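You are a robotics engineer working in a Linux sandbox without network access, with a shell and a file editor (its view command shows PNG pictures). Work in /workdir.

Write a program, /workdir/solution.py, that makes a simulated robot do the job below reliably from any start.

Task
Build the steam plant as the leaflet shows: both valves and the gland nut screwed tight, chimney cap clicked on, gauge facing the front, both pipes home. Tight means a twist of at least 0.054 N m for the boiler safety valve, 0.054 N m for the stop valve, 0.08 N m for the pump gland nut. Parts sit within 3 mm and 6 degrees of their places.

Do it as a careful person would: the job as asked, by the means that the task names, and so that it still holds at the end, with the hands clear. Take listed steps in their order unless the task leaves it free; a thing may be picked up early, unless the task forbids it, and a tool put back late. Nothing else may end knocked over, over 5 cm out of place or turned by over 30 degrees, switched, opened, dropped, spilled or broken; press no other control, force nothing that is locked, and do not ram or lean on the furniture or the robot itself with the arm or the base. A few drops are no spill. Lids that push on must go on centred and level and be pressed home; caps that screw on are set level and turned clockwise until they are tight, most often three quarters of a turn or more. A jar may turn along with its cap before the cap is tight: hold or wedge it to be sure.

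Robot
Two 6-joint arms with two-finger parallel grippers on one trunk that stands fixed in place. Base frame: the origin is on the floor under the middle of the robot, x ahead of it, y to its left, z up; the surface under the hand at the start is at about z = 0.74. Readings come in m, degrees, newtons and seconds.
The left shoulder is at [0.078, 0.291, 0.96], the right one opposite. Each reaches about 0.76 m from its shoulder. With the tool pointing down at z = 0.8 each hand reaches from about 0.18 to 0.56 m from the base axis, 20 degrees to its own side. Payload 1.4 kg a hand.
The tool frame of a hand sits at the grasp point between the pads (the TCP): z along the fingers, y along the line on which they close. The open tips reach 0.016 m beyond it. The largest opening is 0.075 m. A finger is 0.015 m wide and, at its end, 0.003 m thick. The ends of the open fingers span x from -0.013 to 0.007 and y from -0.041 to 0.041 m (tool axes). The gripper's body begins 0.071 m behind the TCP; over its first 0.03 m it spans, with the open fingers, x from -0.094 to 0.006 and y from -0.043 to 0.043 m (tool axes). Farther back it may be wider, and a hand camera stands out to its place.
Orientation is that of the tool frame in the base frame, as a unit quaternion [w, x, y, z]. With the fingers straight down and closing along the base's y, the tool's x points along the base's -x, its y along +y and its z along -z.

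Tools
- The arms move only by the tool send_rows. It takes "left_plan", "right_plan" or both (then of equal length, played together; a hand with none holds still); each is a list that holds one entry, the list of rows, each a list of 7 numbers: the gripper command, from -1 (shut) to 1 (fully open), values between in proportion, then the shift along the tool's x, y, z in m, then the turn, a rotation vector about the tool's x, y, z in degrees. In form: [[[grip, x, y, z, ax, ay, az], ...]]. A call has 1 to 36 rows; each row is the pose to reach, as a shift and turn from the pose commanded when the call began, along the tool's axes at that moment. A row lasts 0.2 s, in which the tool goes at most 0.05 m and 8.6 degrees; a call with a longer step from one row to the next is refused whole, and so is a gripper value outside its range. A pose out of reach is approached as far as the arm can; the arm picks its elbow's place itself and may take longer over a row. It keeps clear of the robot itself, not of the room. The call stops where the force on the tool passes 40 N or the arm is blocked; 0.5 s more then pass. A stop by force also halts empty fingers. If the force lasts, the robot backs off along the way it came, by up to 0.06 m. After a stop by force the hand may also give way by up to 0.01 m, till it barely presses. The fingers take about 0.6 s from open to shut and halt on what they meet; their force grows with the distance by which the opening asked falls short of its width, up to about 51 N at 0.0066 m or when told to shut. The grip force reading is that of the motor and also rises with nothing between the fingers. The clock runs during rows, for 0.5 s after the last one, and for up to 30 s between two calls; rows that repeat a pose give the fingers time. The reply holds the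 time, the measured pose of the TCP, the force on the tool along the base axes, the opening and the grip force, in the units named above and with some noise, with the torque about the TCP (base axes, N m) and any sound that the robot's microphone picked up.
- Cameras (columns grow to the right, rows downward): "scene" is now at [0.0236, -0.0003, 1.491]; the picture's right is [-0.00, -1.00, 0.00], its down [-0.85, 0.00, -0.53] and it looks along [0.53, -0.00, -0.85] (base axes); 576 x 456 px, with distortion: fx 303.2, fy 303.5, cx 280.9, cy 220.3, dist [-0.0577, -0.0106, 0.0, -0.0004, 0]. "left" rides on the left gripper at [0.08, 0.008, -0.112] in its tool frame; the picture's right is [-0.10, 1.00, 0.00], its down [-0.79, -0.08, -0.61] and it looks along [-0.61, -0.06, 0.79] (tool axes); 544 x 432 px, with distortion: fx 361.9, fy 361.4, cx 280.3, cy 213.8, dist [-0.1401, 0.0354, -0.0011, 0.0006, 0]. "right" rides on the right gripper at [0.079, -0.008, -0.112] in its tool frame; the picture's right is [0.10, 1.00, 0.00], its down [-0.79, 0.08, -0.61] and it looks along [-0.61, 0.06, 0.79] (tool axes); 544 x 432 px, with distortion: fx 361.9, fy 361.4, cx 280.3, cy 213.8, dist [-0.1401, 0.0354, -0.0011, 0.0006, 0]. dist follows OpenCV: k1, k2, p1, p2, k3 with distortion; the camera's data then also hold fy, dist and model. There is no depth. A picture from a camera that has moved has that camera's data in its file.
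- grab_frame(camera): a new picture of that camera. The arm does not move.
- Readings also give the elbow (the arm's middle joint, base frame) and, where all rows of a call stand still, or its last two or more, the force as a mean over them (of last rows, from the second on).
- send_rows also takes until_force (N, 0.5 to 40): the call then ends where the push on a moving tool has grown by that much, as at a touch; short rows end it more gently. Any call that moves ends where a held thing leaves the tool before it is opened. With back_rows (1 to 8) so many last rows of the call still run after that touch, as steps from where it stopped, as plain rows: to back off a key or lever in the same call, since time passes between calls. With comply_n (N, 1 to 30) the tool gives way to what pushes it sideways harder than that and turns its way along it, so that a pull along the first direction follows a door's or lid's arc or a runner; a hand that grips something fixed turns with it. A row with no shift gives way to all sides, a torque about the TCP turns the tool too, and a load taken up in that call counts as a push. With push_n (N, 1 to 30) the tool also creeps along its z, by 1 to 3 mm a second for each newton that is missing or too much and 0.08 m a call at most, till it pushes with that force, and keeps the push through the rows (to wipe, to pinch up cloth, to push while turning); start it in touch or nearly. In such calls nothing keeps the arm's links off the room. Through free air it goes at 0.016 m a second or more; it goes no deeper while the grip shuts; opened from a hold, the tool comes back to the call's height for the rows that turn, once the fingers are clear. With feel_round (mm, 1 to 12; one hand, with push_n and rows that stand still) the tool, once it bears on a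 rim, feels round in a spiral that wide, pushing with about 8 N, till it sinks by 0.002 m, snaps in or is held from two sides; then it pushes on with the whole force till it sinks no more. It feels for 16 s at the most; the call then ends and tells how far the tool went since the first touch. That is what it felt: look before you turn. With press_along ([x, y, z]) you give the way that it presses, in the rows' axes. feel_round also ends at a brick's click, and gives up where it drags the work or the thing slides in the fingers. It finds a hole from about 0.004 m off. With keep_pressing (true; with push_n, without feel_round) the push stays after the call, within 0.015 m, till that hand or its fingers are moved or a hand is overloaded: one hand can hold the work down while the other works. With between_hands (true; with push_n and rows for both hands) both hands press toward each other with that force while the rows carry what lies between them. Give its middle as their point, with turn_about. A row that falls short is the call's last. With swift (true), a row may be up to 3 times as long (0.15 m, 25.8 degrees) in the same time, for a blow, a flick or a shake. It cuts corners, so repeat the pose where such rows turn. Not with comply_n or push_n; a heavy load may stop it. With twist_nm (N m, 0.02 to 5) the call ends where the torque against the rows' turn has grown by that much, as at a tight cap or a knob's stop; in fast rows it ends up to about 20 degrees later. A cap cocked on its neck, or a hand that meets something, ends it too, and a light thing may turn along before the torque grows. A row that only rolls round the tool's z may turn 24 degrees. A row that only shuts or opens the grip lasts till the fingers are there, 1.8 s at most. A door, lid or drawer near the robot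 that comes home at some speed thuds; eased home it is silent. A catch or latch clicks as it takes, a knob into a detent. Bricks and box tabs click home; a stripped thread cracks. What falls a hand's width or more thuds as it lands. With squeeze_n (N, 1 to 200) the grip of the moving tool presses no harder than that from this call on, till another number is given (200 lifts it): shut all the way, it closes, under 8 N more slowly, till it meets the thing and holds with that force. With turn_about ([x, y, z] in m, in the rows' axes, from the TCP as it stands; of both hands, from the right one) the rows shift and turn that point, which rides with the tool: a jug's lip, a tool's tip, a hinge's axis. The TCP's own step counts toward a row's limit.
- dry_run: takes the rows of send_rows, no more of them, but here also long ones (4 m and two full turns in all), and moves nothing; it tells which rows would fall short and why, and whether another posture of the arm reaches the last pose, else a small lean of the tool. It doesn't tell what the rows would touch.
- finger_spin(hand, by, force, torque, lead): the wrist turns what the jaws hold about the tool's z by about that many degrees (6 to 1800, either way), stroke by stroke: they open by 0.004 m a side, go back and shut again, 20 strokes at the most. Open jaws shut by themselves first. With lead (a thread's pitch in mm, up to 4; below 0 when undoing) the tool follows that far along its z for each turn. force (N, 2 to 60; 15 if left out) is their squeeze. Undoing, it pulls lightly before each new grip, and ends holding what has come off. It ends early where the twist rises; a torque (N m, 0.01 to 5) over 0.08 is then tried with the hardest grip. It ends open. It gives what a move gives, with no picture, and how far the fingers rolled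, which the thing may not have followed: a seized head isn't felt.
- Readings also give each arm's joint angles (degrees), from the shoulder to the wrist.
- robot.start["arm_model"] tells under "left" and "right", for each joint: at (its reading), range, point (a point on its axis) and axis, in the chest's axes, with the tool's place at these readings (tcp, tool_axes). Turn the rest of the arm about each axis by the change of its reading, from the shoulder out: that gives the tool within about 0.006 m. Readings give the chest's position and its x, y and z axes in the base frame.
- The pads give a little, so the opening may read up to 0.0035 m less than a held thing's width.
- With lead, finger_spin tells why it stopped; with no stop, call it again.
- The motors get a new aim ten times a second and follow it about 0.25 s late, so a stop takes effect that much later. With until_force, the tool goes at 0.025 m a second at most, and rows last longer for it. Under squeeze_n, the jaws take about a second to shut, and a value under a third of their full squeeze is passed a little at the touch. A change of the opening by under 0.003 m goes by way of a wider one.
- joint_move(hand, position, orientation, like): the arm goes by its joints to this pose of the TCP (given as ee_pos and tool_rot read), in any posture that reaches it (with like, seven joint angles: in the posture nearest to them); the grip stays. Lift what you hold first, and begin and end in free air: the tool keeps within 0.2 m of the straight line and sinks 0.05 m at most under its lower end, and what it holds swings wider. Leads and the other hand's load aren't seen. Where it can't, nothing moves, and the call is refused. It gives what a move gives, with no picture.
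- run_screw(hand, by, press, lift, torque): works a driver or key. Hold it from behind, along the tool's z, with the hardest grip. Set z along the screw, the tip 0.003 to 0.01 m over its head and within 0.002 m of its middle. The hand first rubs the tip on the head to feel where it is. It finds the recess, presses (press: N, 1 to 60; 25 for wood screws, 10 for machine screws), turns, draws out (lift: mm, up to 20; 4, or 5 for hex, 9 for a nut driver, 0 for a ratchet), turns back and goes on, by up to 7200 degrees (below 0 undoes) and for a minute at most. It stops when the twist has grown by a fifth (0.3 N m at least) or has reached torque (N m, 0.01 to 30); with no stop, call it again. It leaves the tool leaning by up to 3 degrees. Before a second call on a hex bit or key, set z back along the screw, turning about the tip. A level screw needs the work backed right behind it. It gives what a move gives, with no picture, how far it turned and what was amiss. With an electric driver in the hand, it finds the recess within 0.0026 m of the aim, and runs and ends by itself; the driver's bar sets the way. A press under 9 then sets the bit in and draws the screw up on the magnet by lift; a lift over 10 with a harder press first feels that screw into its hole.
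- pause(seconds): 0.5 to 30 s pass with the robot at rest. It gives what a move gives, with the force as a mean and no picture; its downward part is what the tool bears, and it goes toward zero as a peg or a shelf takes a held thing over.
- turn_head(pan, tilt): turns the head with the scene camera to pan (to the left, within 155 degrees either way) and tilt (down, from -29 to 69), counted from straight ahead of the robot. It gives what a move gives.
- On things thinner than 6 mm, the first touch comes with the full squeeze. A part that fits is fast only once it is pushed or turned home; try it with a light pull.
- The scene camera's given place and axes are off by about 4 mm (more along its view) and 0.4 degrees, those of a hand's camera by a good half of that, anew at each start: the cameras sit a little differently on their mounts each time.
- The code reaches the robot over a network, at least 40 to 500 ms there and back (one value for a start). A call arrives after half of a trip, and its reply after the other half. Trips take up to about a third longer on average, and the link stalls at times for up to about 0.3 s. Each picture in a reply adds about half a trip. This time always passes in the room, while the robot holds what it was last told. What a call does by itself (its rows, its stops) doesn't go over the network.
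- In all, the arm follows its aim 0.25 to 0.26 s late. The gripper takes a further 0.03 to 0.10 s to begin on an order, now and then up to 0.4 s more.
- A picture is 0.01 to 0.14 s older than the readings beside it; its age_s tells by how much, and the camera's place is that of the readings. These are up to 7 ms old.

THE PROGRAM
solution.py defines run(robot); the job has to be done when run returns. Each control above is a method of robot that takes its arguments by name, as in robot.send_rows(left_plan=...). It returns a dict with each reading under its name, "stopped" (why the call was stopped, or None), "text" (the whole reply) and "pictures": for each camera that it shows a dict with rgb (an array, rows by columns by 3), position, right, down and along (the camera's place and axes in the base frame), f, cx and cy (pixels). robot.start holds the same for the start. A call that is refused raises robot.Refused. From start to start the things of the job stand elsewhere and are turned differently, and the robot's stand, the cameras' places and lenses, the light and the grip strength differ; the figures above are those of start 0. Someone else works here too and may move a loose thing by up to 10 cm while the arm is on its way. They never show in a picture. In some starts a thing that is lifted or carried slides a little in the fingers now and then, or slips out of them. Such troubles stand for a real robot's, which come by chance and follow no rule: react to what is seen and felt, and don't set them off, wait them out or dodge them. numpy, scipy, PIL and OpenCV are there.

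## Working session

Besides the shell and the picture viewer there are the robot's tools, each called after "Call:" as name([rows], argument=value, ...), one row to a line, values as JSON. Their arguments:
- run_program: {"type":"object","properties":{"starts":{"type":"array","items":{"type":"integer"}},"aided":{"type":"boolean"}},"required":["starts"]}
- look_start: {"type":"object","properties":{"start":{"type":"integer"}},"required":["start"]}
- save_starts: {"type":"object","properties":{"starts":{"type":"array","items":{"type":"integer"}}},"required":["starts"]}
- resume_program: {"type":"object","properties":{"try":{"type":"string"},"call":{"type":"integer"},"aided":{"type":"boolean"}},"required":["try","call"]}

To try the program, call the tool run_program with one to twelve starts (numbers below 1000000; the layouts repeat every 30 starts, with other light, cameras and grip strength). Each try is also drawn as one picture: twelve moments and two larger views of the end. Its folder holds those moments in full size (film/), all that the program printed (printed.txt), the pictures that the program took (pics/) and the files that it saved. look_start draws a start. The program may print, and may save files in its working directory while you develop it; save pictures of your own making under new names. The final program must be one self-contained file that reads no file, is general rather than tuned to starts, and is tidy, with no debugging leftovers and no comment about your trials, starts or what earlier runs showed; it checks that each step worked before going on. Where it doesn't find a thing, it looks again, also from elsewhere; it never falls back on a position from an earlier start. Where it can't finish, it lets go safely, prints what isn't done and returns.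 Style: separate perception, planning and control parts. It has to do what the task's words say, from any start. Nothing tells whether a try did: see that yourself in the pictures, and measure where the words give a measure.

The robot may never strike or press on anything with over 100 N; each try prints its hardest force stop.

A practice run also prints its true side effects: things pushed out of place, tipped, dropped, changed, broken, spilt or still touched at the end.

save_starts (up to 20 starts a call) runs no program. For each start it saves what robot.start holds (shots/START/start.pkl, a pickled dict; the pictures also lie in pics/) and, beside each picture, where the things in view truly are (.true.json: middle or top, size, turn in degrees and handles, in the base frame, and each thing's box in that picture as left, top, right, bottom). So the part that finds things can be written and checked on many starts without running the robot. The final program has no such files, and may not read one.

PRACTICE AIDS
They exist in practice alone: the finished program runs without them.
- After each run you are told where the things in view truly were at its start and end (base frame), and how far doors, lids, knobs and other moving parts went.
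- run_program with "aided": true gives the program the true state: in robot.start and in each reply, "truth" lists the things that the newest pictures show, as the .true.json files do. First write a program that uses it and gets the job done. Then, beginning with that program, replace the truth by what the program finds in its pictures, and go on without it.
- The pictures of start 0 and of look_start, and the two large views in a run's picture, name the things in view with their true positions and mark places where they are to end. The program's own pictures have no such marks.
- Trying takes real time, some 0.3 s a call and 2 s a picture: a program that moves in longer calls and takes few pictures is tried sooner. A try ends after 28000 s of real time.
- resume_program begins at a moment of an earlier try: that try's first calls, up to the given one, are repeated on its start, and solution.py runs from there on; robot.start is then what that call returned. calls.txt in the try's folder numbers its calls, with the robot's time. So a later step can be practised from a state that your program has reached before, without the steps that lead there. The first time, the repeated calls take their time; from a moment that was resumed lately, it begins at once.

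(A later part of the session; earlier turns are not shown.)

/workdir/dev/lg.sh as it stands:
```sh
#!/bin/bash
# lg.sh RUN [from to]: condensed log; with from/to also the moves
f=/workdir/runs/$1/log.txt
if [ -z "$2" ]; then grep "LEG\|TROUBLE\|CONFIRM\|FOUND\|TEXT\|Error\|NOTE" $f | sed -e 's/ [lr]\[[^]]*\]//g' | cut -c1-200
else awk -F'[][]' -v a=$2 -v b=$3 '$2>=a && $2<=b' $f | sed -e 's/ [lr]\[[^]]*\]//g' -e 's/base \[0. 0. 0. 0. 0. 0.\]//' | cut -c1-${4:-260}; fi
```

```bash
cd /workdir; cat src/14_hand_shape.py; grep -n "def strainer_shape" -A14 src/12_parts.py; grep -n "def tank_shape" -A16 src/12_parts.py; cat src/32_space.py | sed -n 1,110p
```

```text
# The gripper in its tool frame; a finger's y counts outward from its pad.

def finger_shape(side, tip=16.2, tip_back=-7, tip_front=5.3, tip_inner=0.7, tip_thick=3.6, waist=-13.3,
                 waist_back=-29.3, waist_inner=0.9, waist_thick=7.2, heel=-54.5, heel_back=-61.3,
                 heel_inner=2.3, heel_thick=24.2, front=7.2, root=-66):
    def section(z, x, y):
        return [(a, side * b, z) for a in x for b in y]

    joint = section(waist, (waist_back, front), (waist_inner, waist_thick))
    shape = Shape(1.2 * MM, 4 * MM)
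    shape.convex(BLACK, joint + section(tip, (tip_back, tip_front), (tip_inner, tip_thick)), crease=0)
    shape.convex(BLACK, joint + [corner for z in (heel, root) for corner in section(
        z, (heel_back, front), (heel_inner, heel_thick))], crease=0).done()
    height = shape.edges[:, 2] / MM
    shape.edges = shape.edges[(abs(height - waist) > 0.01) & (height > heel + 10)]
    return shape


def slider_shape(side):
    across = (-88, 7) if side > 0 else (-94, 1)
    return Shape(5 * MM, 6 * MM).box(BLACK, across, (-37 * side, 24 * side), (-73, -64)).done()


def palm_shape():
    shape = Shape(5 * MM, 6 * MM).box(BLACK, (-94, 7), (-43, 43), (-101, -71))
    shape.convex(BLACK, [(-44 + 36 * np.cos(a), 36 * np.sin(a), z) for z in (-101, -200)
                         for a in np.arange(8) * np.pi / 4])
    return shape.done()


def camera_shape():
    return Shape(5 * MM, 6 * MM).box(BLACK, (-15, 15), (-15, 15), (-28, 2)).done()
153:def strainer_shape(radius=9, foot=6.1, head=33.9, shoulder=39.8, knob=3, neck=42.5, top=44.5):
154-    shape = Shape().turned(STEEL, [(5, 6), (5, 0), (radius, 0), (radius, foot)], crease=0.6)
155-    shape.turned(MESH, [(radius, foot), (radius, head)], crease=0)
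156-    return shape.turned(STEEL, [(radius, head), (radius, shoulder), (knob, neck), (knob, top),
157-                                (0, top)], crease=0.6).done()
158-
159-
160-def nut_shape(radius=11.7, bore=6.4, top=15.8):
161-    return Shape().tube(BRASS, radius, bore, 0, top).done()
162-
163-
164-def lid_shape(plug=21.5, seat=7.3, radius=25.2, rim=8.5, knob=6.9, neck=15.6, top=26.6):
165-    return Shape().turned(BRASS, [(0, 0), (plug, 0), (plug, seat), (radius, seat), (radius, rim),
166-                                  (knob, neck), (knob, top - 1.5), (knob - 1.5, top),
167-                                  (0, top)]).done()
144:def tank_shape(radius=24.8, bore=22.6, top=57.7, hole=32.1, reach=38.7, lug=4.9, half_width=6.8, column=6.7,
145-               column_x=-32.9, column_low=0, column_top=61.6, column_bore=4.5, pin=3.9, pin_top=16):
146-    shape = Shape().tube(COPPER, radius, bore, 0, top, floor=4)
147-    add_lugs(shape, COPPER, hole, reach, 0, lug, half_width, 2.6)
148-    shape.rod(BRASS, pin, 4, pin_top)
149-    return shape.tube(BRASS, column, column_bore, column_low, column_top, floor=column_top - 10,
150-                      at=(column_x, 0, 0)).done()
151-
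152-
153-def strainer_shape(radius=9, foot=6.1, head=33.9, shoulder=39.8, knob=3, neck=42.5, top=44.5):
154-    shape = Shape().turned(STEEL, [(5, 6), (5, 0), (radius, 0), (radius, foot)], crease=0.6)
155-    shape.turned(MESH, [(radius, foot), (radius, head)], crease=0)
156-    return shape.turned(STEEL, [(radius, head), (radius, shoulder), (knob, neck), (knob, top),
157-                                (0, top)], crease=0.6).done()
158-
159-
160-def nut_shape(radius=11.7, bore=6.4, top=15.8):

# =============================================================================
# Planning: free space and paths
# =============================================================================

CELL = 1.5 * MM
MAP_LOW, MAP_SIZE = np.array([0.15, -0.75]), np.array([620, 1040])
MARGINS = np.array([0, 1, 2, 4, 8, 14]) * CELL
TRANSIT_MARGIN, CRUISE = MARGINS[-1], 0.1
FINGERS = {side: finger_shape(side) for side in (1, -1)}
SLIDERS = {side: slider_shape(side) for side in (1, -1)}
PALM, CAMERA = palm_shape(), camera_shape()
LINK_RADII = np.array([70, 70, 70, 55, 58, 58, 58, 65]) * MM
GRIPPER_BALLS = np.array([(-44, 0, -166, 68), (-44, 0, -125, 45), (-70, 30, -78, 36), (-70, -30, -78, 36),
                          (-15, 30, -78, 42), (-15, -30, -78, 42), (-25, 0, -35, 45), (0, 0, -5, 38),
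                          (40, 0, -118, 15), (87, 0, -121, 22)]) * MM
FOREARM_BALLS = slice(4, 9)
ARM_GAP, STAND_GAP = 30 * MM, 8 * MM


def thinned(points, step):
    return points[np.unique(np.floor(points / step), axis=0, return_index=True)[1]]


def padded(shape):
    return thinned(shape.skin + 4 * MM * shape.skin_normal, 14 * MM)


FINGER_CLOUD = np.vstack([FINGERS[1].hull, thinned(FINGERS[1].skin[FINGERS[1].skin[:, 2] > -0.02], 5 * MM),
                          thinned(FINGERS[1].skin[FINGERS[1].skin[:, 2] <= -0.02], 10 * MM)])
PALM_CLOUD, CAMERA_CLOUD, SLIDER_CLOUD = padded(PALM), padded(CAMERA), padded(SLIDERS[1])


def gripper_cloud(model, opening):
    """Points on the gripper and its camera, in the tool frame."""
    half = np.vstack([FINGER_CLOUD, SLIDER_CLOUD[SLIDER_CLOUD[:, 1] > 0]]) + Y_AXIS * opening / 2
    return np.vstack([half, half * [1, -1, 1], PALM_CLOUD, carry(model.mount, CAMERA_CLOUD)])


def gripper_balls(tools):
    return GRIPPER_BALLS[:, :3] @ np.swapaxes(tools[..., :3, :3], -1, -2) + tools[..., None, :3, 3]


def arm_balls(model, angles):
    """Centres and radii of balls that enclose an arm."""
    tool, places, _ = model.chain(angles)
    links = [places[..., i, :] * (1 - share) + places[..., i + 1, :] * share
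             for i in (1, 2) for share in (0.25, 0.5, 0.75, 1)]
    return np.concatenate([np.stack(links, -2), gripper_balls(tool)], -2), np.r_[LINK_RADII, GRIPPER_BALLS[:, 3]]


def stand_gap(model, tools):
    """The least distance between a gripper and the robot's stand: its plate and the arm's column."""
    x, y, z = np.moveaxis(gripper_balls(tools) - model.base[:3, 3], -1, 0)
    plate = np.hypot((x - 0.1).clip(0), (z + 0.098).clip(0))
    column = np.sqrt(x ** 2 + y ** 2 + (z + 0.035).clip(0) ** 2) - 0.085
    return (np.minimum(plate, column) - GRIPPER_BALLS[:, 3]).min(-1)


def arm_gap(model, angles, other_model, other_angles):
    """The least distance between two arms."""
    (ours, our_radii), (theirs, their_radii) = arm_balls(model, angles), arm_balls(other_model, other_angles)
    apart = np.linalg.norm(ours[..., None, :] - theirs, axis=-1)
    return (apart - our_radii[:, None] - their_radii).min((-1, -2))


class Space:
    """Height maps of the things on the table, grown by each of the margins."""

    def __init__(self, scene, without=(), also=()):
        self.things = [scene.leaflet, *scene.holders, *also]
        self.things += [body for body in scene.parts.values() if body not in without]
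        pins = BEDPLATE.skin[BEDPLATE.skin[:, 2] > 8 * MM]
        points = np.vstack([carry(body.world, body.shape.skin) for body in self.things]
                           + [carry(scene.bedplate.world, pins)])
        self.tall = cKDTree(thinned(points[points[:, 2] > BOARD_TOP + 40 * MM], 6 * MM))
        heights = np.zeros(MAP_SIZE, np.float32)
        np.maximum.at(heights.reshape(-1), self.cells(points), points[:, 2])
        self.maps = []
        for step in np.round(np.diff(MARGINS) / CELL).astype(int):
            disc = cv2.getStructuringElement(cv2.MORPH_ELLIPSE, (2 * step + 1,) * 2)
            heights = cv2.dilate(heights, disc) + np.float32(step * CELL)
            self.maps.append(heights.reshape(-1))
        grid = np.stack(np.meshgrid(*map(np.arange, MAP_SIZE // 2), indexing="ij"), -1) * 2 * CELL
        floor = cv2.dilate(np.float32(scene.ground(grid + MAP_LOW + CELL)), np.ones((3, 3)))
        self.floor = np.kron(floor, np.ones((2, 2), np.float32)).reshape(-1)

    @staticmethod
    def cells(points):
        row, column = (np.int32((points[..., i] - MAP_LOW[i]) / CELL).clip(0, MAP_SIZE[i] - 1) for i in (0, 1))
        return row * MAP_SIZE[1] + column

    def measure(self, poses, cloud):
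        """For each pose of a point cloud, the margin it keeps from things and its height over the floor."""
        margins, heights = [np.zeros(0)], [np.zeros(0)]
        for first in range(0, len(poses), 300):
            batch = np.float32(poses[first:first + 300])
            points = np.float32(cloud) @ np.swapaxes(batch[:, :3, :3], 1, 2) + batch[:, None, :3, 3]
            cells, z = self.cells(points).reshape(-1), points[..., 2].reshape(-1)
            level, near = np.full(len(batch), len(self.maps)), np.arange(len(z))
            for i in reversed(range(len(self.maps))):
                near = near[z[near] < self.maps[i][cells[near]]]
                level[near // len(cloud)] = i
            margins.append(MARGINS[level])
            heights.append((z - self.floor[cells]).reshape(len(batch), -1).min(1))
        return np.concatenate(margins), np.concatenate(heights)

    def room(self, poses, cloud):
        return np.minimum(*self.measure(poses, cloud))
```

```bash
cd /workdir; for r in runs/026_*; do echo "$(basename $r): $(grep 'LEG strainer\|strainer.*\(TROUBLE\|CONFIRM\)\|\(TROUBLE\|CONFIRM\).*strainer' $r/log.txt | sed -e 's/ [lr]\[[^]]*\]//g; s/TRUE.*tilt/tilt/; s/ z \[.*//; s/base q.*\] \[/[/; s/=== LEG strainer//; s/CONFIRM strainer//; s/TROUBLE the//' | head -7 | tr '\n' ';' | cut -c1-600)"; done
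```

```text
026_start0: [474]  right final shy 4 pick 20@49 put 20@-0 width 18 ;[504]  True q 0.77 [0.3 0.7 0. 1. 0. -0.] tilt 0;
026_start1: [981]  right [0.48 -0.31 0.75] pick 30@-179 put 60@0 width 18 ;[1004]  right final shy 4 pick 21@-1 put 20@-15 width 18 ;[1048]  strainer does not go in tilt 179;[1049]  right [0.41 -0.3 0.75] pick 20@-14 put 20@1 width 18 ;[1058]  right final shy 4 pick 20@5 put 20@45 width 18 ;[1105]  strainer does not go in tilt 179;[1106]  right final shy 8 pick 21@45 put 21@16 width 18 ;
026_start10: [610]  right final shy 8 pick 40@11 put 40@15 width 18 ;[645]  True q 0.73 [0.1 0.6 -0.1 1.6 0.4 -0.] tilt 0;
026_start12: 
026_start13: [504]  right final pick 20@15 put 20@45 width 18 ;[530]  True q 0.76 [-0.2 0.2 0.1 1. 0.9 0.] tilt 0;
026_start15: [495]  right final shy 4 pick 20@-1 put 20@105 width 18 ;[537]  strainer does not go in tilt 9;[538]  right final shy 8 pick 11@99 put 11@7 width 18 ;[556]  True q 0.75 [0.4 0.3 0. 1.1 -0.1 -0.] tilt 0;
026_start2: [548]  right final pick 20@26 put 20@45 width 18 ;[577]  True q 0.76 [-0.2 1. -0.6 1.4 0.8 -0.] tilt 0;
026_start20: [875]  right final shy 4 pick 30@37 put 30@-0 width 18 ;[896]  strainer has shifted in the jaws tilt 15;[896]  right final shy 8 pick 30@2 put 47@76 width 18 ;[921]  True q 0.54 [-0.1 0.2 -0. -0.1 1.7 -0.] tilt 0;
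026_start21: [553]  left [0.34 0.36 0.76] pick 1@178 put 0@-107 width 18 ;[571]  left [0.35 -0.14 0.75] pick 30@-120 put 60@-60 width 18 ;[579]  jaws missed the strainer tilt 90;[629]  left [0.35 -0.14 0.75] pick 40@62 put 50@-60 width 18 ;[647]  left final shy 4 pick 19@-64 put 20@-15 width 18 ;[680]  True q 0.77 [0. 0.8 -0.1 1.4 -0.4 -0.] tilt 0;
026_start3: [541]  right final pick 20@-9 put 20@90 width 18 ;[568]  True q 0.76 [-1.5 -0.7 -0.2 -0.4 1.6 0.] tilt 0;
026_start6: [513]  right final shy 4 pick 20@3 put 20@15 width 18 ;[540]  False q 0.40 [-2.4 0.2 1.3 -2.2 -2.4 -0.] tilt 11;[544]  False q 0.39 [-3.4 0.5 0.5 1.1 -7.7 -0.] tilt 11;[544]  strainer is not on its seat tilt 11;[560]  False q 0.31 [-1.3 -1.9 5.5 -2.2 -4.2 0.] tilt 11;[594] TROUBLE in find_again the strainer is nowhere to be seen ;[628] TROUBLE in find_again the strainer is nowhere to be seen ;
026_start9: 
```

```bash
cd /workdir; cat src/28_search.py; bash dev/lg.sh 026_start1 981 1015 200 | grep -v "^\[[0-9]*\] [0-9]"
```

```text
# =============================================================================
# Perception: finding the parts
# =============================================================================

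VOXEL, LAYER, LAYERS = 4 * MM, 5 * MM, 18
LEAST_QUALITY, SURE_QUALITY = 0.55, 0.75


def shown_share(view, body, others):
    points = carry(body.world, body.shape.skin[::len(body.shape.skin) // 16])
    return view.sees(points, others).mean() if view.may_show(body) else 0.0


def best_views(views, body, others, count):
    """Views that show the body large and from different sides."""
    sights = np.array([view.world[:3, 3] - body.middle for view in views])
    worth = np.array([shown_share(view, body, others) * view.focal[0] for view in views])
    worth, chosen = worth / np.linalg.norm(sights, axis=1), []
    while len(chosen) < count and worth.max() > 0:
        chosen.append(views[worth.argmax()])
        worth *= np.minimum(angle_between(sights, sights[worth.argmax()]) / (40 * DEG), 1) ** 0.5
        worth[views.index(chosen[-1])] = 0
    return chosen


def neighbours(body, bodies, reach=0.12):
    return [other for other in bodies if other.name != body.name
            and np.linalg.norm(other.middle - body.middle) < reach + other.shape.radius < 0.3]


def edge_support(outlines):
    outlines = list(outlines)
    return sum(o.support() * len(o) for o in outlines) / (sum(map(len, outlines)) + 10)


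def loosen_on_floor(scene, body, distance, angle):
    """Rests a body on the ground and frees it to slide, turn and roll; over a step it may also lean."""
    level = np.ptp(scene.ground(carry(body.world, body.shape.hull))) < MM
    upright = level and body.local[2, 2] > np.cos(8 * DEG) and not scene.holder_under(body.local[:3, 3])
    if upright:
        body.local = pose(align(body.local[:3, 2], UP) @ body.local[:3, :3], body.local[:3, 3])
    body.local = scene.set_down(body.shape, body.local)
    axis, lean = body.local[:3, 2], 0.7 * DEG if upright else 2 * DEG if level else angle
    info = information([distance, distance, MM if level else 2 * MM], 1.0)
    info[3:, 3:] = np.linalg.inv(angle ** 2 * (np.outer(UP, UP) + np.outer(axis, axis)) + lean ** 2 * np.eye(3))
    body.loosen_about(body.middle, info)


class Judge:
    """Fits resting parts to registered views and rates the outcome by edges and colours."""

    def __init__(self, scene, views):
        self.scene, self.views = scene, views
        self.evidence = {view: colour_evidence(view, scene) for view in views}

    def colour_match(self, body, views, others):
        """The mean evidence over what the views show of a body."""
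        shape, world = body.shape, body.world
        sample = slice(None, None, len(shape.skin) // 200 + 1)
        normals = shape.skin_normal[sample] @ world[:3, :3].T
        points = carry(world, shape.skin[sample]) + 0.4 * MM * normals
        total, weights = 0.0, 1e-9
        for view in views:
            sight = view.world[:3, 3] - points
            weight = dot(normals, unit(sight)) / np.linalg.norm(sight, axis=1)
            index = np.flatnonzero(weight > 0)
            index = index[view.sees(points[index], others + [body])]
            u, v = np.int32(view.project(points[index]).T + 0.5)
            total += self.evidence[view][v, u, shape.material[sample][index]] @ weight[index]
            weights += weight[index].sum()
        return total / weights / ODDS_SCALE

    def rate(self, body, outlines, others):
        gap = abs(self.scene.set_down(body.shape, body.local) - body.local)[2, 3]
        colours = self.colour_match(body, [outline.view for outline in outlines], others)
        body.quality = (edge_support(outlines) + 0.15 * colours - 0.02 * max(gap / MM - 2, 0)
                        + 0.04 * np.clip(body.local[2, 2] * 2, -1, 1))

    def try_pose(self, kind, place, views, others, stages, rated=None):
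        """Fits a part from a first pose; the body's quality tells how good it looks in the first views."""
        body = Body(kind.name, kind.shape, place)
        for spreads in stages:
            loosen_on_floor(self.scene, body, 6 * MM, 15 * DEG)
            outlines, _ = fit([(view, body) for view in views], [body], others, spreads, rounds=3)
        self.rate(body, list(outlines.values())[:rated], others)
        return body

    def follow(self, body):
        """The part as the first view shows it, at or near the pose that it was last seen in."""
        others, trials = neighbours(body, self.scene.bodies()), []
        for step in np.r_[0, 9 * MM * np.exp(2j * np.pi * np.arange(6) / 6)]:
            trials.append(self.try_pose(KINDS[body.name], shift(step.real, step.imag) @ body.local,
                                        self.views, others, [(5, 2.5), (1.5, 1, 0.7)], rated=1))
            if trials[0].quality > 0.75:
                break
        best = by_quality(trials)[0]
        return best if best.quality > trials[0].quality + 0.08 else trials[0]

    def variants(self, kind, place):
        """Poses that are easily mistaken for this one: spun, end for end, or leaning off the board."""
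        middle = carry(place, kind.shape.middle)
        spins = np.arange(0, 360 / kind.symmetry, 30) * DEG if kind.symmetry else [0]
        ends = [place] if place[2, 2] > 0.8 else [
            place, turn(UP if place[2, 2] > -0.8 else X_AXIS, np.pi, middle) @ place]
        places = [end @ turn(UP, spin) for end in ends for spin in spins]
        inset = [self.scene.inset(middle + step * MM, self.scene.board) for step in np.eye(3)]
        if abs(inset[2]) < kind.shape.radius and place[2, 2] > 0.8:
            level = turn(unit(cross(place[:3, 2], UP)), angle_between(place[:3, 2], UP), middle) @ place
            steepest = np.arctan2(18 * MM, np.ptp(kind.shape.hull[:, 1]))
            hinge = cross(unit(np.subtract(inset, inset[2])), UP)
            places += [turn(hinge, share * steepest, middle) @ level for share in (0, 0.5, 0.9)]
        return places

    def best_of(self, kind, places):
        """The best-looking body from first poses at one site, or None if the site is hidden."""
        probe = Body(kind.name, kind.shape, places[0])
        others = neighbours(probe, self.scene.bodies())
        views = best_views(self.views, probe, others, 4)
        if not views or max(shown_share(view, probe, others) for view in views) < 0.4:
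            return None
        rough = lambda starts: by_quality(
            self.try_pose(kind, place, views[:2], others, [(5, 2.5)]) for place in starts)
        firsts = rough(places)
        seconds = by_quality(rough(self.variants(kind, firsts[0].local)) + firsts[1:])
        return by_quality(self.try_pose(kind, body.local, views, others, [(3, 1.5), (1, 0.7)])
                          for body in seconds[:3])[0]


def by_quality(bodies):
    return sorted((body for body in bodies if body), key=lambda body: -body.quality)


class Finder(Judge):
    """Searches a patch of the table for parts."""

    def __init__(self, scene, views, low, high):
        super().__init__(scene, views)
        self.grid = np.stack(np.meshgrid(*map(np.arange, low, high, [VOXEL] * 2), indexing="ij"), -1)
        self.floor = scene.ground(self.grid, ramp=30 * MM)
        self.volume = self.gather_volume()
        behind = carry(inverse(scene.leaflet.world), np.dstack([self.grid, self.floor]))
        self.taken = (behind[..., 1] > -5 * MM) & (abs(behind[..., 0]) < LEAFLET.high[0])
        self.taken |= scene.off_table(self.grid) > 10 * MM

    def gather_volume(self):
        """The views' mean evidence, by material, layer above the floor and place."""
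        known = self.scene.holders + list(self.scene.parts.values())
        masks = {view: open_pixels(view, known) * self.scene.table_pixels(view) for view in self.views}
        volume = np.zeros((len(PART_MATERIALS), LAYERS) + self.floor.shape, np.float32)
        for layer in range(LAYERS):
            points = np.dstack([self.grid, self.floor + (layer + 0.5) * LAYER]).reshape(-1, 3)
            total, weights = np.full((len(points), len(volume)), -0.5, np.float32), np.full(len(points), 0.5)
            for view in self.views:
                local = carry(inverse(view.world), points)
                index = np.flatnonzero(abs(local[:, :2]).max(1) < local[:, 2])
                pixels = view.pixels(local[index])
                inside = view.contains(pixels)
                index, (u, v) = index[inside], np.int32(pixels[inside].T + 0.5)
                weight = masks[view][v, u] * np.minimum(0.3 / local[index, 2], 1)
                total[index] += self.evidence[view][v, u] * np.float32(weight[:, None] / ODDS_SCALE)
                weights[index] += weight
            volume[:, layer] = (total.T / weights).reshape((-1,) + self.floor.shape)
        return volume

    def exclude(self, body):
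        """Keeps other parts out of the room that a body takes up."""
        points = carry(body.world, body.shape.skin)
        mask = np.zeros(self.floor.shape, np.uint8)
        cells = np.int32((points[:, :2] - self.grid[0, 0]) / VOXEL + 0.5)
        cv2.fillConvexPoly(mask, cv2.convexHull(cells[:, ::-1].copy()), 1)
        self.volume[:, :, mask > 0] = np.minimum(self.volume[:, :, mask > 0], -1)

    def colour_scores(self, shape, place):
        """The evidence for a part in this attitude at every place of the grid; all its materials count."""
        shown = np.flatnonzero(shape.skin_normal @ place[2, :3] > -0.5)
        sample = np.random.default_rng(0).choice(shown, 90)
        points, materials = carry(place, shape.skin[sample]), shape.material[sample]
        weights = np.bincount(materials)[materials] ** -0.7
        layers = np.int32(points[:, 2] / LAYER).clip(0, LAYERS - 1)
        cells, pad = np.int32(np.round(points[:, :2] / VOXEL)), 20
        rows, columns = self.floor.shape
        score = np.zeros((rows + 2 * pad, columns + 2 * pad), np.float32)
        for material, layer, (i, j), weight in zip(materials, layers, pad - cells, weights / weights.sum()):
            score[i:i + rows, j:j + columns] += (self.volume[material, layer] + 2) * np.float32(weight)
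        return score[pad:-pad, pad:-pad] - 2

    def sites(self, kind):
        """Likely poses of a part, grouped by place, the best first."""
        attitudes = [place for rest in resting_poses(kind) for place in turned_poses(kind, rest, 20 * DEG)]
        found = []
        for place in attitudes:
            score = self.colour_scores(kind.shape, place) - 9 * self.taken + 0.15 * place[2, 2]
            for _ in range(8):
                i, j = np.unravel_index(score.argmax(), score.shape)
                found.append((score[i, j], shift(*self.grid[i, j], self.floor[i, j]) @ place))
                score[max(i - 6, 0):i + 7, max(j - 6, 0):j + 7] = -9
        sites = []
        for score, place in sorted(found, key=lambda entry: -entry[0]):
            middle = carry(place, kind.shape.middle)
            site = next((site for site in sites if np.linalg.norm(site[0] - middle) < 25 * MM), None)
            if site is None and score > -1.2:
                sites.append((middle, [place]))
            elif site is not None and len(site[1]) < 8:
                site[1].append(place)
        return [places for _, places in sites[:16]]

    def find(self, kind):
        """The best-looking pose of a part, or None if nothing looks like it."""
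        sites = self.sites(kind)
        if kind.name in HOLDERS_ON_BOARD:
            sites.insert(1, [self.scene.in_holder(kind.name)])
        found = []
        for count, places in enumerate(sites, 1):
            found = by_quality(found + [self.best_of(kind, places)])
            if found and found[0].quality > max(1.05 - 0.07 * count, SURE_QUALITY):
                break
        return found[0] if found and found[0].quality > LEAST_QUALITY else None
[981] CONFIRM pump True q 0.79 base q [0.93, 0.85] [-0.2 -0.1 0.1 -0.4 0.2 -0.5] TRUE [0.57, -0.041, 0.793] yaw -91.0 tilt 0 z [0.757, 0.83]
[981] END calls 981 pics 212 sim 1705s real 2044s waiting 1855s cpu 111s 
[981] === LEG strainer right [0.48 -0.31 0.75] pick 30@-179 put 60@0 width 18 
[983] sight strainer q 0.68 moved [-0.5 0.3 0.3]
[985] sight strainer q 0.65 moved [-0. -0.1 -0.1]
[999] measure strainer q 0.71 in hand [1. -0.4 0.5] [0.4 -0.6 -0.4] base r gap 16.6 F[1. 1. 1.] off[-0.6 -0.3 8.4] rot[-1.1 0.4 -0.9] TRUE [0.474, -0.32, 0.775] yaw 55.0 tilt 179 z [0.753, 0.798]
[1004] END calls 1004 pics 216 sim 1744s real 2086s waiting 1894s cpu 114s 
[1004] === LEG strainer right final shy 4 pick 21@-1 put 20@-15 width 18 
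[1006] sight strainer q 0.79 moved [3.4 -0.4 -3.8]
[1008] sight strainer q 0.77 moved [-1.5 -0. 1.8]
```

```bash
cd /workdir; ls runs/026_start1/m | grep strainer; python3 -c "
import cv2,numpy as np
a=[cv2.imread('runs/026_start1/m/'+n) for n in ('1004_strainer.jpg','1048_strainer.jpg')]
w=max(i.shape[1] for i in a)
cv2.imwrite('/tmp/v.jpg',np.vstack([np.pad(i[:260],((0,0),(0,w-i.shape[1]),(0,0))) for i in a]))"
```

```text
1004_strainer.jpg
1048_strainer.jpg
1058_strainer.jpg
1105_strainer.jpg
1144_strainer.jpg
1154_strainer.jpg
1201_strainer.jpg
1211_strainer.jpg
1262_strainer.jpg
1298_strainer.jpg
1334_strainer.jpg
1372_strainer.jpg
1409_strainer.jpg
1445_strainer.jpg
1455_strainer.jpg
```

View /tmp/v.jpg

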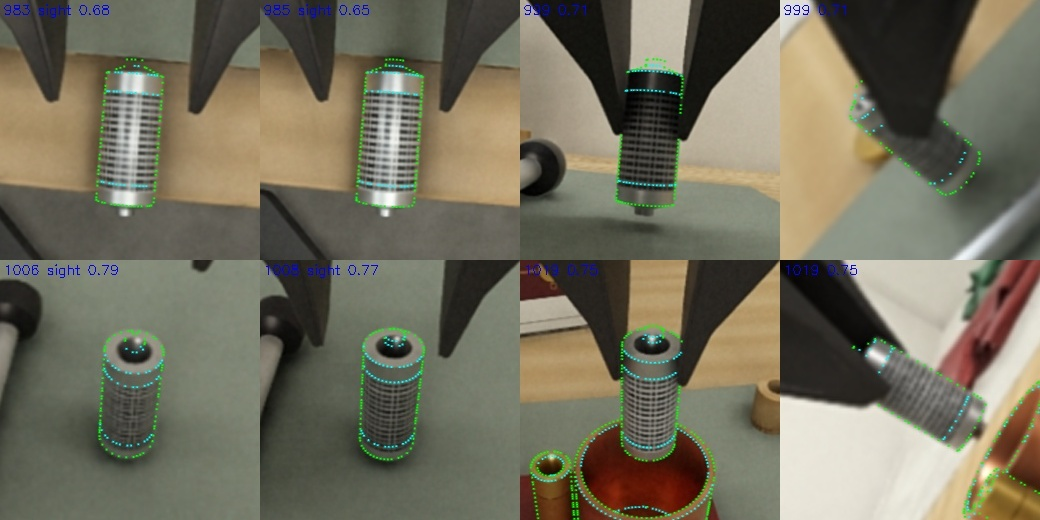

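```bash
cd /workdir; bash dev/lg.sh 026_start15 504 537 130 | sed -e 's/ r gap [0-9.]* F/ F/' ; echo; bash dev/lg.sh 026_start21 | cut -c1-150 | sed -n '1,200p' | awk -F'[][]' '($2>=100 && $2<=260) || ($2>=880)' | grep -v "NOTE trouble"
```

```text
[504] 3 F[2. -1. -2.] off[-42.1 -236.6 1.2] rot[0.1 0.2 -106.3] 
[505] 8 l gap 74.8 F[-2. 3. 0.] 
[506] 22 F[-4. -2. -1.] off[-1.3 -5. 69.4] rot[-0.2 0.1 -0.6] 
[508] measure strainer q 0.55 in hand [0.8 0.5 2.4] [-0.9 -8.6 2.5] base [-0. -0.2 -0.2 -0.1 -0.1 0.1] [0.84, 0.78] F[-
[509] 4 F[-2. -0. 1.] off[-1.7 2.1 55.7] rot[0.2 0.5 0.7] 
[510] 4 F[5. 2. -1.] off[0.6 1.7 15.4] rot[-0.1 0. -0.] 
[511] 2 F[1. 0. -1.] off[0.6 0.9 14.8] rot[-0.1 0.1 0.2] 
[512] 3 F[2. 1. 2.] off[0.4 0.4 11.8] rot[-0.1 -0.1 0.1] 
[513] 20 F[-0. 0. 1.] off[-0.4 0.9 11.8] rot[-0.1 -0.1 0.2] 
[515] 20 F[-2. -1. -0.] off[-1. 0.6 11.8] rot[-0. 0.4 0.4]
[517] 20 F[2. 0. 2.] off[0.2 -0.8 11.7] rot[0.1 0.3 0.6]
[519] 3 F[-2. -0. -2.] off[0.2 0.7 21.] rot[0. -0.1 0.2]
[520] 2 F[0. 0. 0.] off[1.3 1. 16.2] rot[0.2 -0.5 0.] 
[521] 2 F[0. 0. -1.] off[-0.6 -0.7 12.9] rot[0.1 -0.1 0.1] 
[522] 3 F[-2. -1. 0.] off[-1. -0.9 11.9] rot[-0. 0. -0.] 
[523] 20 F[1. 0. 2.] off[-0.5 -1.4 11.7] rot[-0.3 0.2 0.2] 
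[525] 20 F[3. 0. 2.] off[0.5 1.1 11.8] rot[-0.1 -0. 0.1]
[527] 20 F[3. 1. 0.] off[-0.8 0.2 11.6] rot[-0.2 0.2 0.2]
[529] 3 F[2. 1. -1.] off[0.7 1.8 20.9] rot[0.1 -0.3 0.]
[530] 2 F[-4. -2. -1.] off[-0.4 1.4 14.6] rot[-0. 0. 0.2] 
[531] 3 F[1. 1. 0.] off[-0.2 1. 13.5] rot[-0.1 -0.1 0.1] 
[532] 20 F[3. 1. 2.] off[-0.9 0.9 11.9] rot[0.4 0.3 0.1] 
[534] 20 F[2. 2. 3.] off[0.9 -1.1 11.6] rot[-0.1 0. 0.4]
[536] 20 F[0. 1. 2.] off[-0.5 -0.9 11.8] rot[-0.2 0.2 0.3]
[537] TROUBLE the strainer does not go in TRUE [0.471, -0.082, 0.796] yaw -76.0 tilt 9 z [0.773, 0.819]
[537] END calls 537 pics 127 sim 884s real 1088s waiting 931s cpu 72s 

[113] === LEG boiler left final pick 52@-73 put 50@-15 width 56 
[147] CONFIRM boiler False q 0.77 base q [0.0, 0.79] [0.6 -1.3 0.2 -0.4 -0. 16.] TRUE [0.52, 0.206, 0.852] yaw -74.0 tilt 0 z [0.802, 0.902]
[151] CONFIRM boiler False q 0.75 base q [0.0, 0.79, 0.74, 0.78] [0.6 -1.5 0.3 -0.2 0. 16.1] TRUE [0.52, 0.206, 0.852] yaw -74.0 tilt 0 z [0.802, 0.90
[151] TROUBLE the boiler is not on its seat TRUE [0.52, 0.206, 0.852] yaw -74.0 tilt 0 z [0.802, 0.902] 
[151] === LEG boiler left final pick 10@1 put 10@-15 width 56 
[179] CONFIRM boiler True q 0.68 base q [0.71, 0.78] [0.2 -0.7 0.7 -0.4 -0.1 -0.5] TRUE [0.519, 0.206, 0.852] yaw -91.0 tilt 0 z [0.802, 0.902]
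[179] === LEG safety valve left final pick 6@44 put 10@-15 width 16 
[194] TROUBLE the left arm does not reach TRUE [0.522, 0.236, 0.926] yaw -159.0 tilt 6 z [0.91, 0.943] 
[194] === LEG safety valve left final pick 10@-13 put 3@93 width 16 
[918] TROUBLE the ram does not go in TRUE [0.525, 0.114, 0.832] yaw 145.0 tilt 7 z [0.788, 0.876] 
[919] === LEG ram right [0.38 -0.14 0.75] pick 43@44 put 37@120 width 22 
[922] TROUBLE the ram has shifted in the jaws TRUE [0.407, -0.179, 0.771] yaw 31.0 tilt 87 z [0.754, 0.787] 
[923] === LEG ram right [0.38 -0.14 0.75] pick 37@119 put 37@108 width 22 
[927] TROUBLE the ram has shifted in the jaws TRUE [0.398, -0.177, 0.805] yaw 39.0 tilt 85 z [0.785, 0.824] 
[927] === LEG ram right [0.36 -0.07 0.76] pick 38@108 put 35@128 width 22 
[948] FOUND ram [390.35 -108.69 757.73] q 0.79 TRUE [0.396, -0.109, 0.758] yaw 38.0 tilt 85 z [0.74, 0.776] 
[948] === LEG ram right final pick 24@127 put 56@14 width 22 
[1017] TROUBLE the ram does not go in TRUE [0.516, 0.107, 0.872] yaw 117.0 tilt 1 z [0.828, 0.915] 
[1018] === LEG ram right final pick 58@14 put 62@72 width 22 
[1048] CONFIRM ram True q 0.81 base q [0.58, 0.71] [0.9 -0.3 -0.3 -0.3 -0.3 0.] TRUE [0.519, 0.109, 0.83] yaw 176.0 tilt 0 z [0.787, 0.873]
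[1048] === LEG wide pipe left final pick 10@-89 put 10@-90 width 6 
[1122] CONFIRM wide pipe True q 0.71 base q [0.85, 0.87] [-0.8 -0.2 -0.5 0.5 0.8 -1.1] TRUE [0.519, 0.153, 0.84] yaw -92.0 tilt 0 z [0.81, 0.871]
[1122] === LEG narrow pipe left final pick 15@-1 put 15@0 width 6 
[1149] CONFIRM narrow pipe True q 0.63 base q [0.84, 0.82] [0.3 -1. 0.1 -0.7 -1.2 -0.5] TRUE [0.519, 0.072, 0.834] yaw -91.0 tilt 0 z [0.81, 0.859]
[1151] NOTE failed [] calls 1151 pics 281 sim 2093s real 2473s waiting 2198s cpu 183s 
```

```bash
cd /workdir; bash dev/lg.sh 026_start21 130 147 250 | sed -e 's/ [lr] gap [0-9.]* F/ F/' ; echo;  bash dev/lg.sh 026_start21 186 195 250 | sed -e 's/ [lr] gap [0-9.]* F/ F/'; echo; bash dev/lg.sh 026_start21 850 927 230 | sed -e 's/ [lr] gap [0-9.]* F/ F/; s/base \[[^]]*\]//; s/TRUE.*tilt/tilt/' | grep "measure\|LEG\|TROUBLE"; ls runs/026_start21/m | grep "ram\|boiler"; ls runs/026_start15/m | grep "strainer"
```

```text
[130] 29 F[0. 1. 1.] off[-24.1 -2.8 6.3] rot[-0.4 5.2 -0.9] 
[132] measure boiler q 0.56 in hand [-0.7 1.9 1.6] [-3.9 1.3 0.9] base [0.3 -0.1 -0.2 -0. -0.2 -0.2] [0.0, 0.8] F[0. 1. 1.] off[-21.4 2.8 6.4] rot[2.9 5.6 1.8] TRUE [0.505, 0.207, 0.857] yaw -74.0 tilt 5 z [0.802, 0.912]
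[133] 4 F[-2. 0. -2.] off[-7.4 2.2 7.] rot[0.7 1.6 -0.1] 
[134] 2 F[-1. 1. -2.] off[-4. 1.3 7.1] rot[0.3 0.9 -0.1] 
[135] 2 F[1. -1. -1.] off[-0.8 0.2 5.7] rot[0. -0.1 -0.2] 
[136] 2 F[0. -0. -4.] off[-1.6 -0. 6.] rot[0.1 0.4 -0.2] 
[137] 3 F[1. -1. -2.] off[-2.1 -0.1 4.7] rot[0.1 0.3 -0.1] 
[138] 20 F[-0. -2. -2.] off[-2.5 -0.5 1.1] rot[0.1 0.3 0.2] 
[139] 10 F[-1. 0. 1.] off[-2. -1.5 -0.4] rot[-0.2 0.2 -0.4] 
[141] measure boiler q 0.58 in hand [-0.1 -1.1 0.3] [-6.6 1. -3.3] base [-0.1 0.1 -0. 0.1 0.3 -0.1] [0.76, 0.77] F[-1. 0. 1.] off[-1.6 -0.4 0.7] rot[0.8 0.7 7.] TRUE [0.52, 0.206, 0.852] yaw -75.0 tilt 0 z [0.802, 0.903]
[142] 2 F[2. 1. -0.] off[-0.9 -1. 1.9] rot[0.7 0.6 7.1] 
[143] 1 F[-0. 0. -0.] tcp-part[-4.8 2.1 -0.9] 
[144] 3 F[2. -1. -1.] tcp-part[-28.3 9.1 16.6] 
[145] 3 F[2. 0. -0.] tcp-part[-75.5 21.9 50.] 
[147] CONFIRM boiler False q 0.77 base q [0.0, 0.79] [0.6 -1.3 0.2 -0.4 -0. 16.] TRUE [0.52, 0.206, 0.852] yaw -74.0 tilt 0 z [0.802, 0.902]

[186] 2 F[-2. 0. 2.] tcp-part[-2. -1. 5.9] 
[187] 2 F[-1. -1. 1.] tcp-part[-1.6 -0.4 -2.1] 
[188] 2 F[1. -0. 1.] tcp-part[0.8 0.6 0.] 
[189] 1 F[1. 0. 0.] tcp-part[-0.1 1.2 0.3] 
[190] 3 F[-1. 1. -0.] off[-66. 81.5 -112.7] rot[-6.1 4. 69.2] 
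[191] 20 F[-3. -2. 1.] 
[192] 18 F[-5. 1. -2.] off[1.5 1.8 18.2] rot[-0.1 0.2 0.1] 
[194] measure safety valve q 0.74 in hand [-0.1 -0.2 0.9] [-1. -6.3 0.4] base [0.1 -0.4 0. -0.4 -0.1 -0.4] [0.63, 0.73] F[-5. 1. -2.] off[4.3 1. 17.7] rot[-0.5 -6.5 -0.1] TRUE [0.522, 0.236, 0.926] yaw -159.0 tilt 6 z [0.91, 0.943]
[194] TROUBLE the left arm does not reach TRUE [0.522, 0.236, 0.926] yaw -159.0 tilt 6 z [0.91, 0.943] 
[194] END calls 194 pics 59 sim 346s real 421s waiting 272s cpu 59s 
[194] NOTE trouble: the left arm does not reach 
[194] === LEG safety valve left final pick 10@-13 put 3@93 width 16 
[195] 6 F[1. 0. -1.] 

[850] measure lid q 0.76 in hand [-0.2 -0.1 0.1] [-0.3 0.5 0.2]  [0.78, 0.0] F[3. -2. 4.] off[1. -0.3 -0.6] rot[0.5 0.3 0.] tilt 1 z [0.808, 0.836]
[856] === LEG ram right [0.37 -0.07 0.75] pick 7@-152 put 5@-60 width 22 
[870] measure ram q 0.66 in hand [-1.1 -0.6 1.5] [0.4 3.4 0.1] base F[3. 1. -1.] off[-1.3 -0.9 7.9] rot[-3. -1.7 -0.4] tilt 86 z [0.754, 0.788]
[875] === LEG ram right final pick 34@120 put 50@44 width 22 
[888] measure ram q 0.81 in hand [-1.2 -0.7 4.5] [0.5 5.4 0.1]  [0.0, 0.75] F[2. 2. 0.] off[-6.4 -5.9 58.2] rot[-4.7 4.7 -0.2] tilt 7 z [0.844, 0.932]
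[894] measure ram q 0.78 in hand [-0. 0. 0.2] [0. -0. -0.1]  [0.8, 0.75] F[-0. 1. -2.] off[-1.7 -1.5 37.6] rot[-1.8 2.7 0.4] tilt 1 z [0.826, 0.912]
[897] measure ram q 0.70 in hand [0.9 -0. -0.4] [-0. -2.1 0.1]  [0.77, 0.74] F[2. 2. 3.] off[3. 2.7 -0.4] rot[2.4 -3. -0.7] tilt 1 z [0.787, 0.874]
[900] measure ram q 0.69 in hand [0.4 0. -0.3] [0.1 -1. -0.1]  [0.75, 0.76] F[-0. -0. 5.] off[2.9 2.4 -0.6] rot[1.4 -2.1 -0.3] tilt 1 z [0.787, 0.873]
[903] measure ram q 0.70 in hand [0.2 -0. 0.1] [-0. -1.2 0.1]  [0.77, 0.74] F[-0. -1. 4.] off[2.9 2.6 -0.7] rot[1.5 -1.9 -0.2] tilt 2 z [0.787, 0.874]
[906] measure ram q 0.71 in hand [0.5 0. -0.4] [0. -1.5 -0.1]  [0.78, 0.73] F[-2. -1. 4.] off[3. 2.5 -0.7] rot[1.5 -2. -0.4] tilt 3 z [0.787, 0.874]
[909] measure ram q 0.71 in hand [-0. 0. 0.2] [-0. -0.3 0.]  [0.8, 0.76] F[2. 2. 4.] off[2.6 2.2 -0.8] rot[1.2 -1.6 -0.3] tilt 4 z [0.787, 0.875]
[912] measure ram q 0.71 in hand [-0. -0. 0.1] [-0. -0.3 0.]  [0.8, 0.77] F[1. 0. 4.] off[2.6 2.1 -0.9] rot[1. -1.5 -0.3] tilt 5 z [0.787, 0.875]
[915] measure ram q 0.70 in hand [0.3 0. 0.] [-0. -1.5 0.1]  [0.8, 0.74] F[4. 3. 4.] off[3.1 2.7 -0.7] rot[1.7 -2.1 -0.4] tilt 5 z [0.787, 0.876]
[918] measure ram q 0.70 in hand [-0. 0. 0.1] [-0. -0.2 -0.]  [0.8, 0.76] F[-2. -2. 3.] off[2.6 2.2 -0.8] rot[1.1 -1.6 -0.4] tilt 7 z [0.788, 0.876]
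[918] TROUBLE the ram does not go in tilt 7 z [0.788, 0.876] 
[919] === LEG ram right [0.38 -0.14 0.75] pick 43@44 put 37@120 width 22 
[922] measure ram q 0.51 in hand [0.8 0. 5.7] [-1.4 -21.5 2.] base F[-3. 1. 1.] off[9.2 -5.7 -20.7] rot[-18.9 -12. -2.2] tilt 87 z [0.754, 0.787] UNREGISTERED
[922] TROUBLE the ram has shifted in the jaws tilt 87 z [0.754, 0.787] 
[923] === LEG ram right [0.38 -0.14 0.75] pick 37@119 put 37@108 width 22 
[927] measure ram q 0.54 in hand [-4.7 0.1 -3.8] [1.1 25.1 -1.4] base F[-3. 1. 1.] off[-14.2 2.7 49.8] rot[18.9 14.7 7.9] tilt 85 z [0.785, 0.824]
[927] TROUBLE the ram has shifted in the jaws tilt 85 z [0.785, 0.824] 
[927] === LEG ram right [0.36 -0.07 0.76] pick 38@108 put 35@128 width 22 
1017_ram.jpg
1048_ram.jpg
113_boiler.jpg
151_boiler.jpg
179_boiler.jpg
875_ram.jpg
918_ram.jpg
922_ram.jpg
927_ram.jpg
936_ram.jpg
537_strainer.jpg
556_strainer.jpg
```

```bash
cd /workdir; cat > dev/stack.py <<'E'
import cv2,numpy as np,sys
a=[]
for n in sys.argv[1:]:
    n,_,rows=n.partition(':'); i=cv2.imread('/workdir/runs/'+n); a.append(i[:260*int(rows)] if rows else i)
w=max(i.shape[1] for i in a)
cv2.imwrite('/tmp/v.jpg',np.vstack([np.pad(i,((0,0),(0,w-i.shape[1]),(0,0))) for i in a]))
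E
python3 dev/stack.py 026_start21/m/151_boiler.jpg:1 026_start21/m/918_ram.jpg:2 026_start15/m/537_strainer.jpg:1
```

```text
(no output)
```

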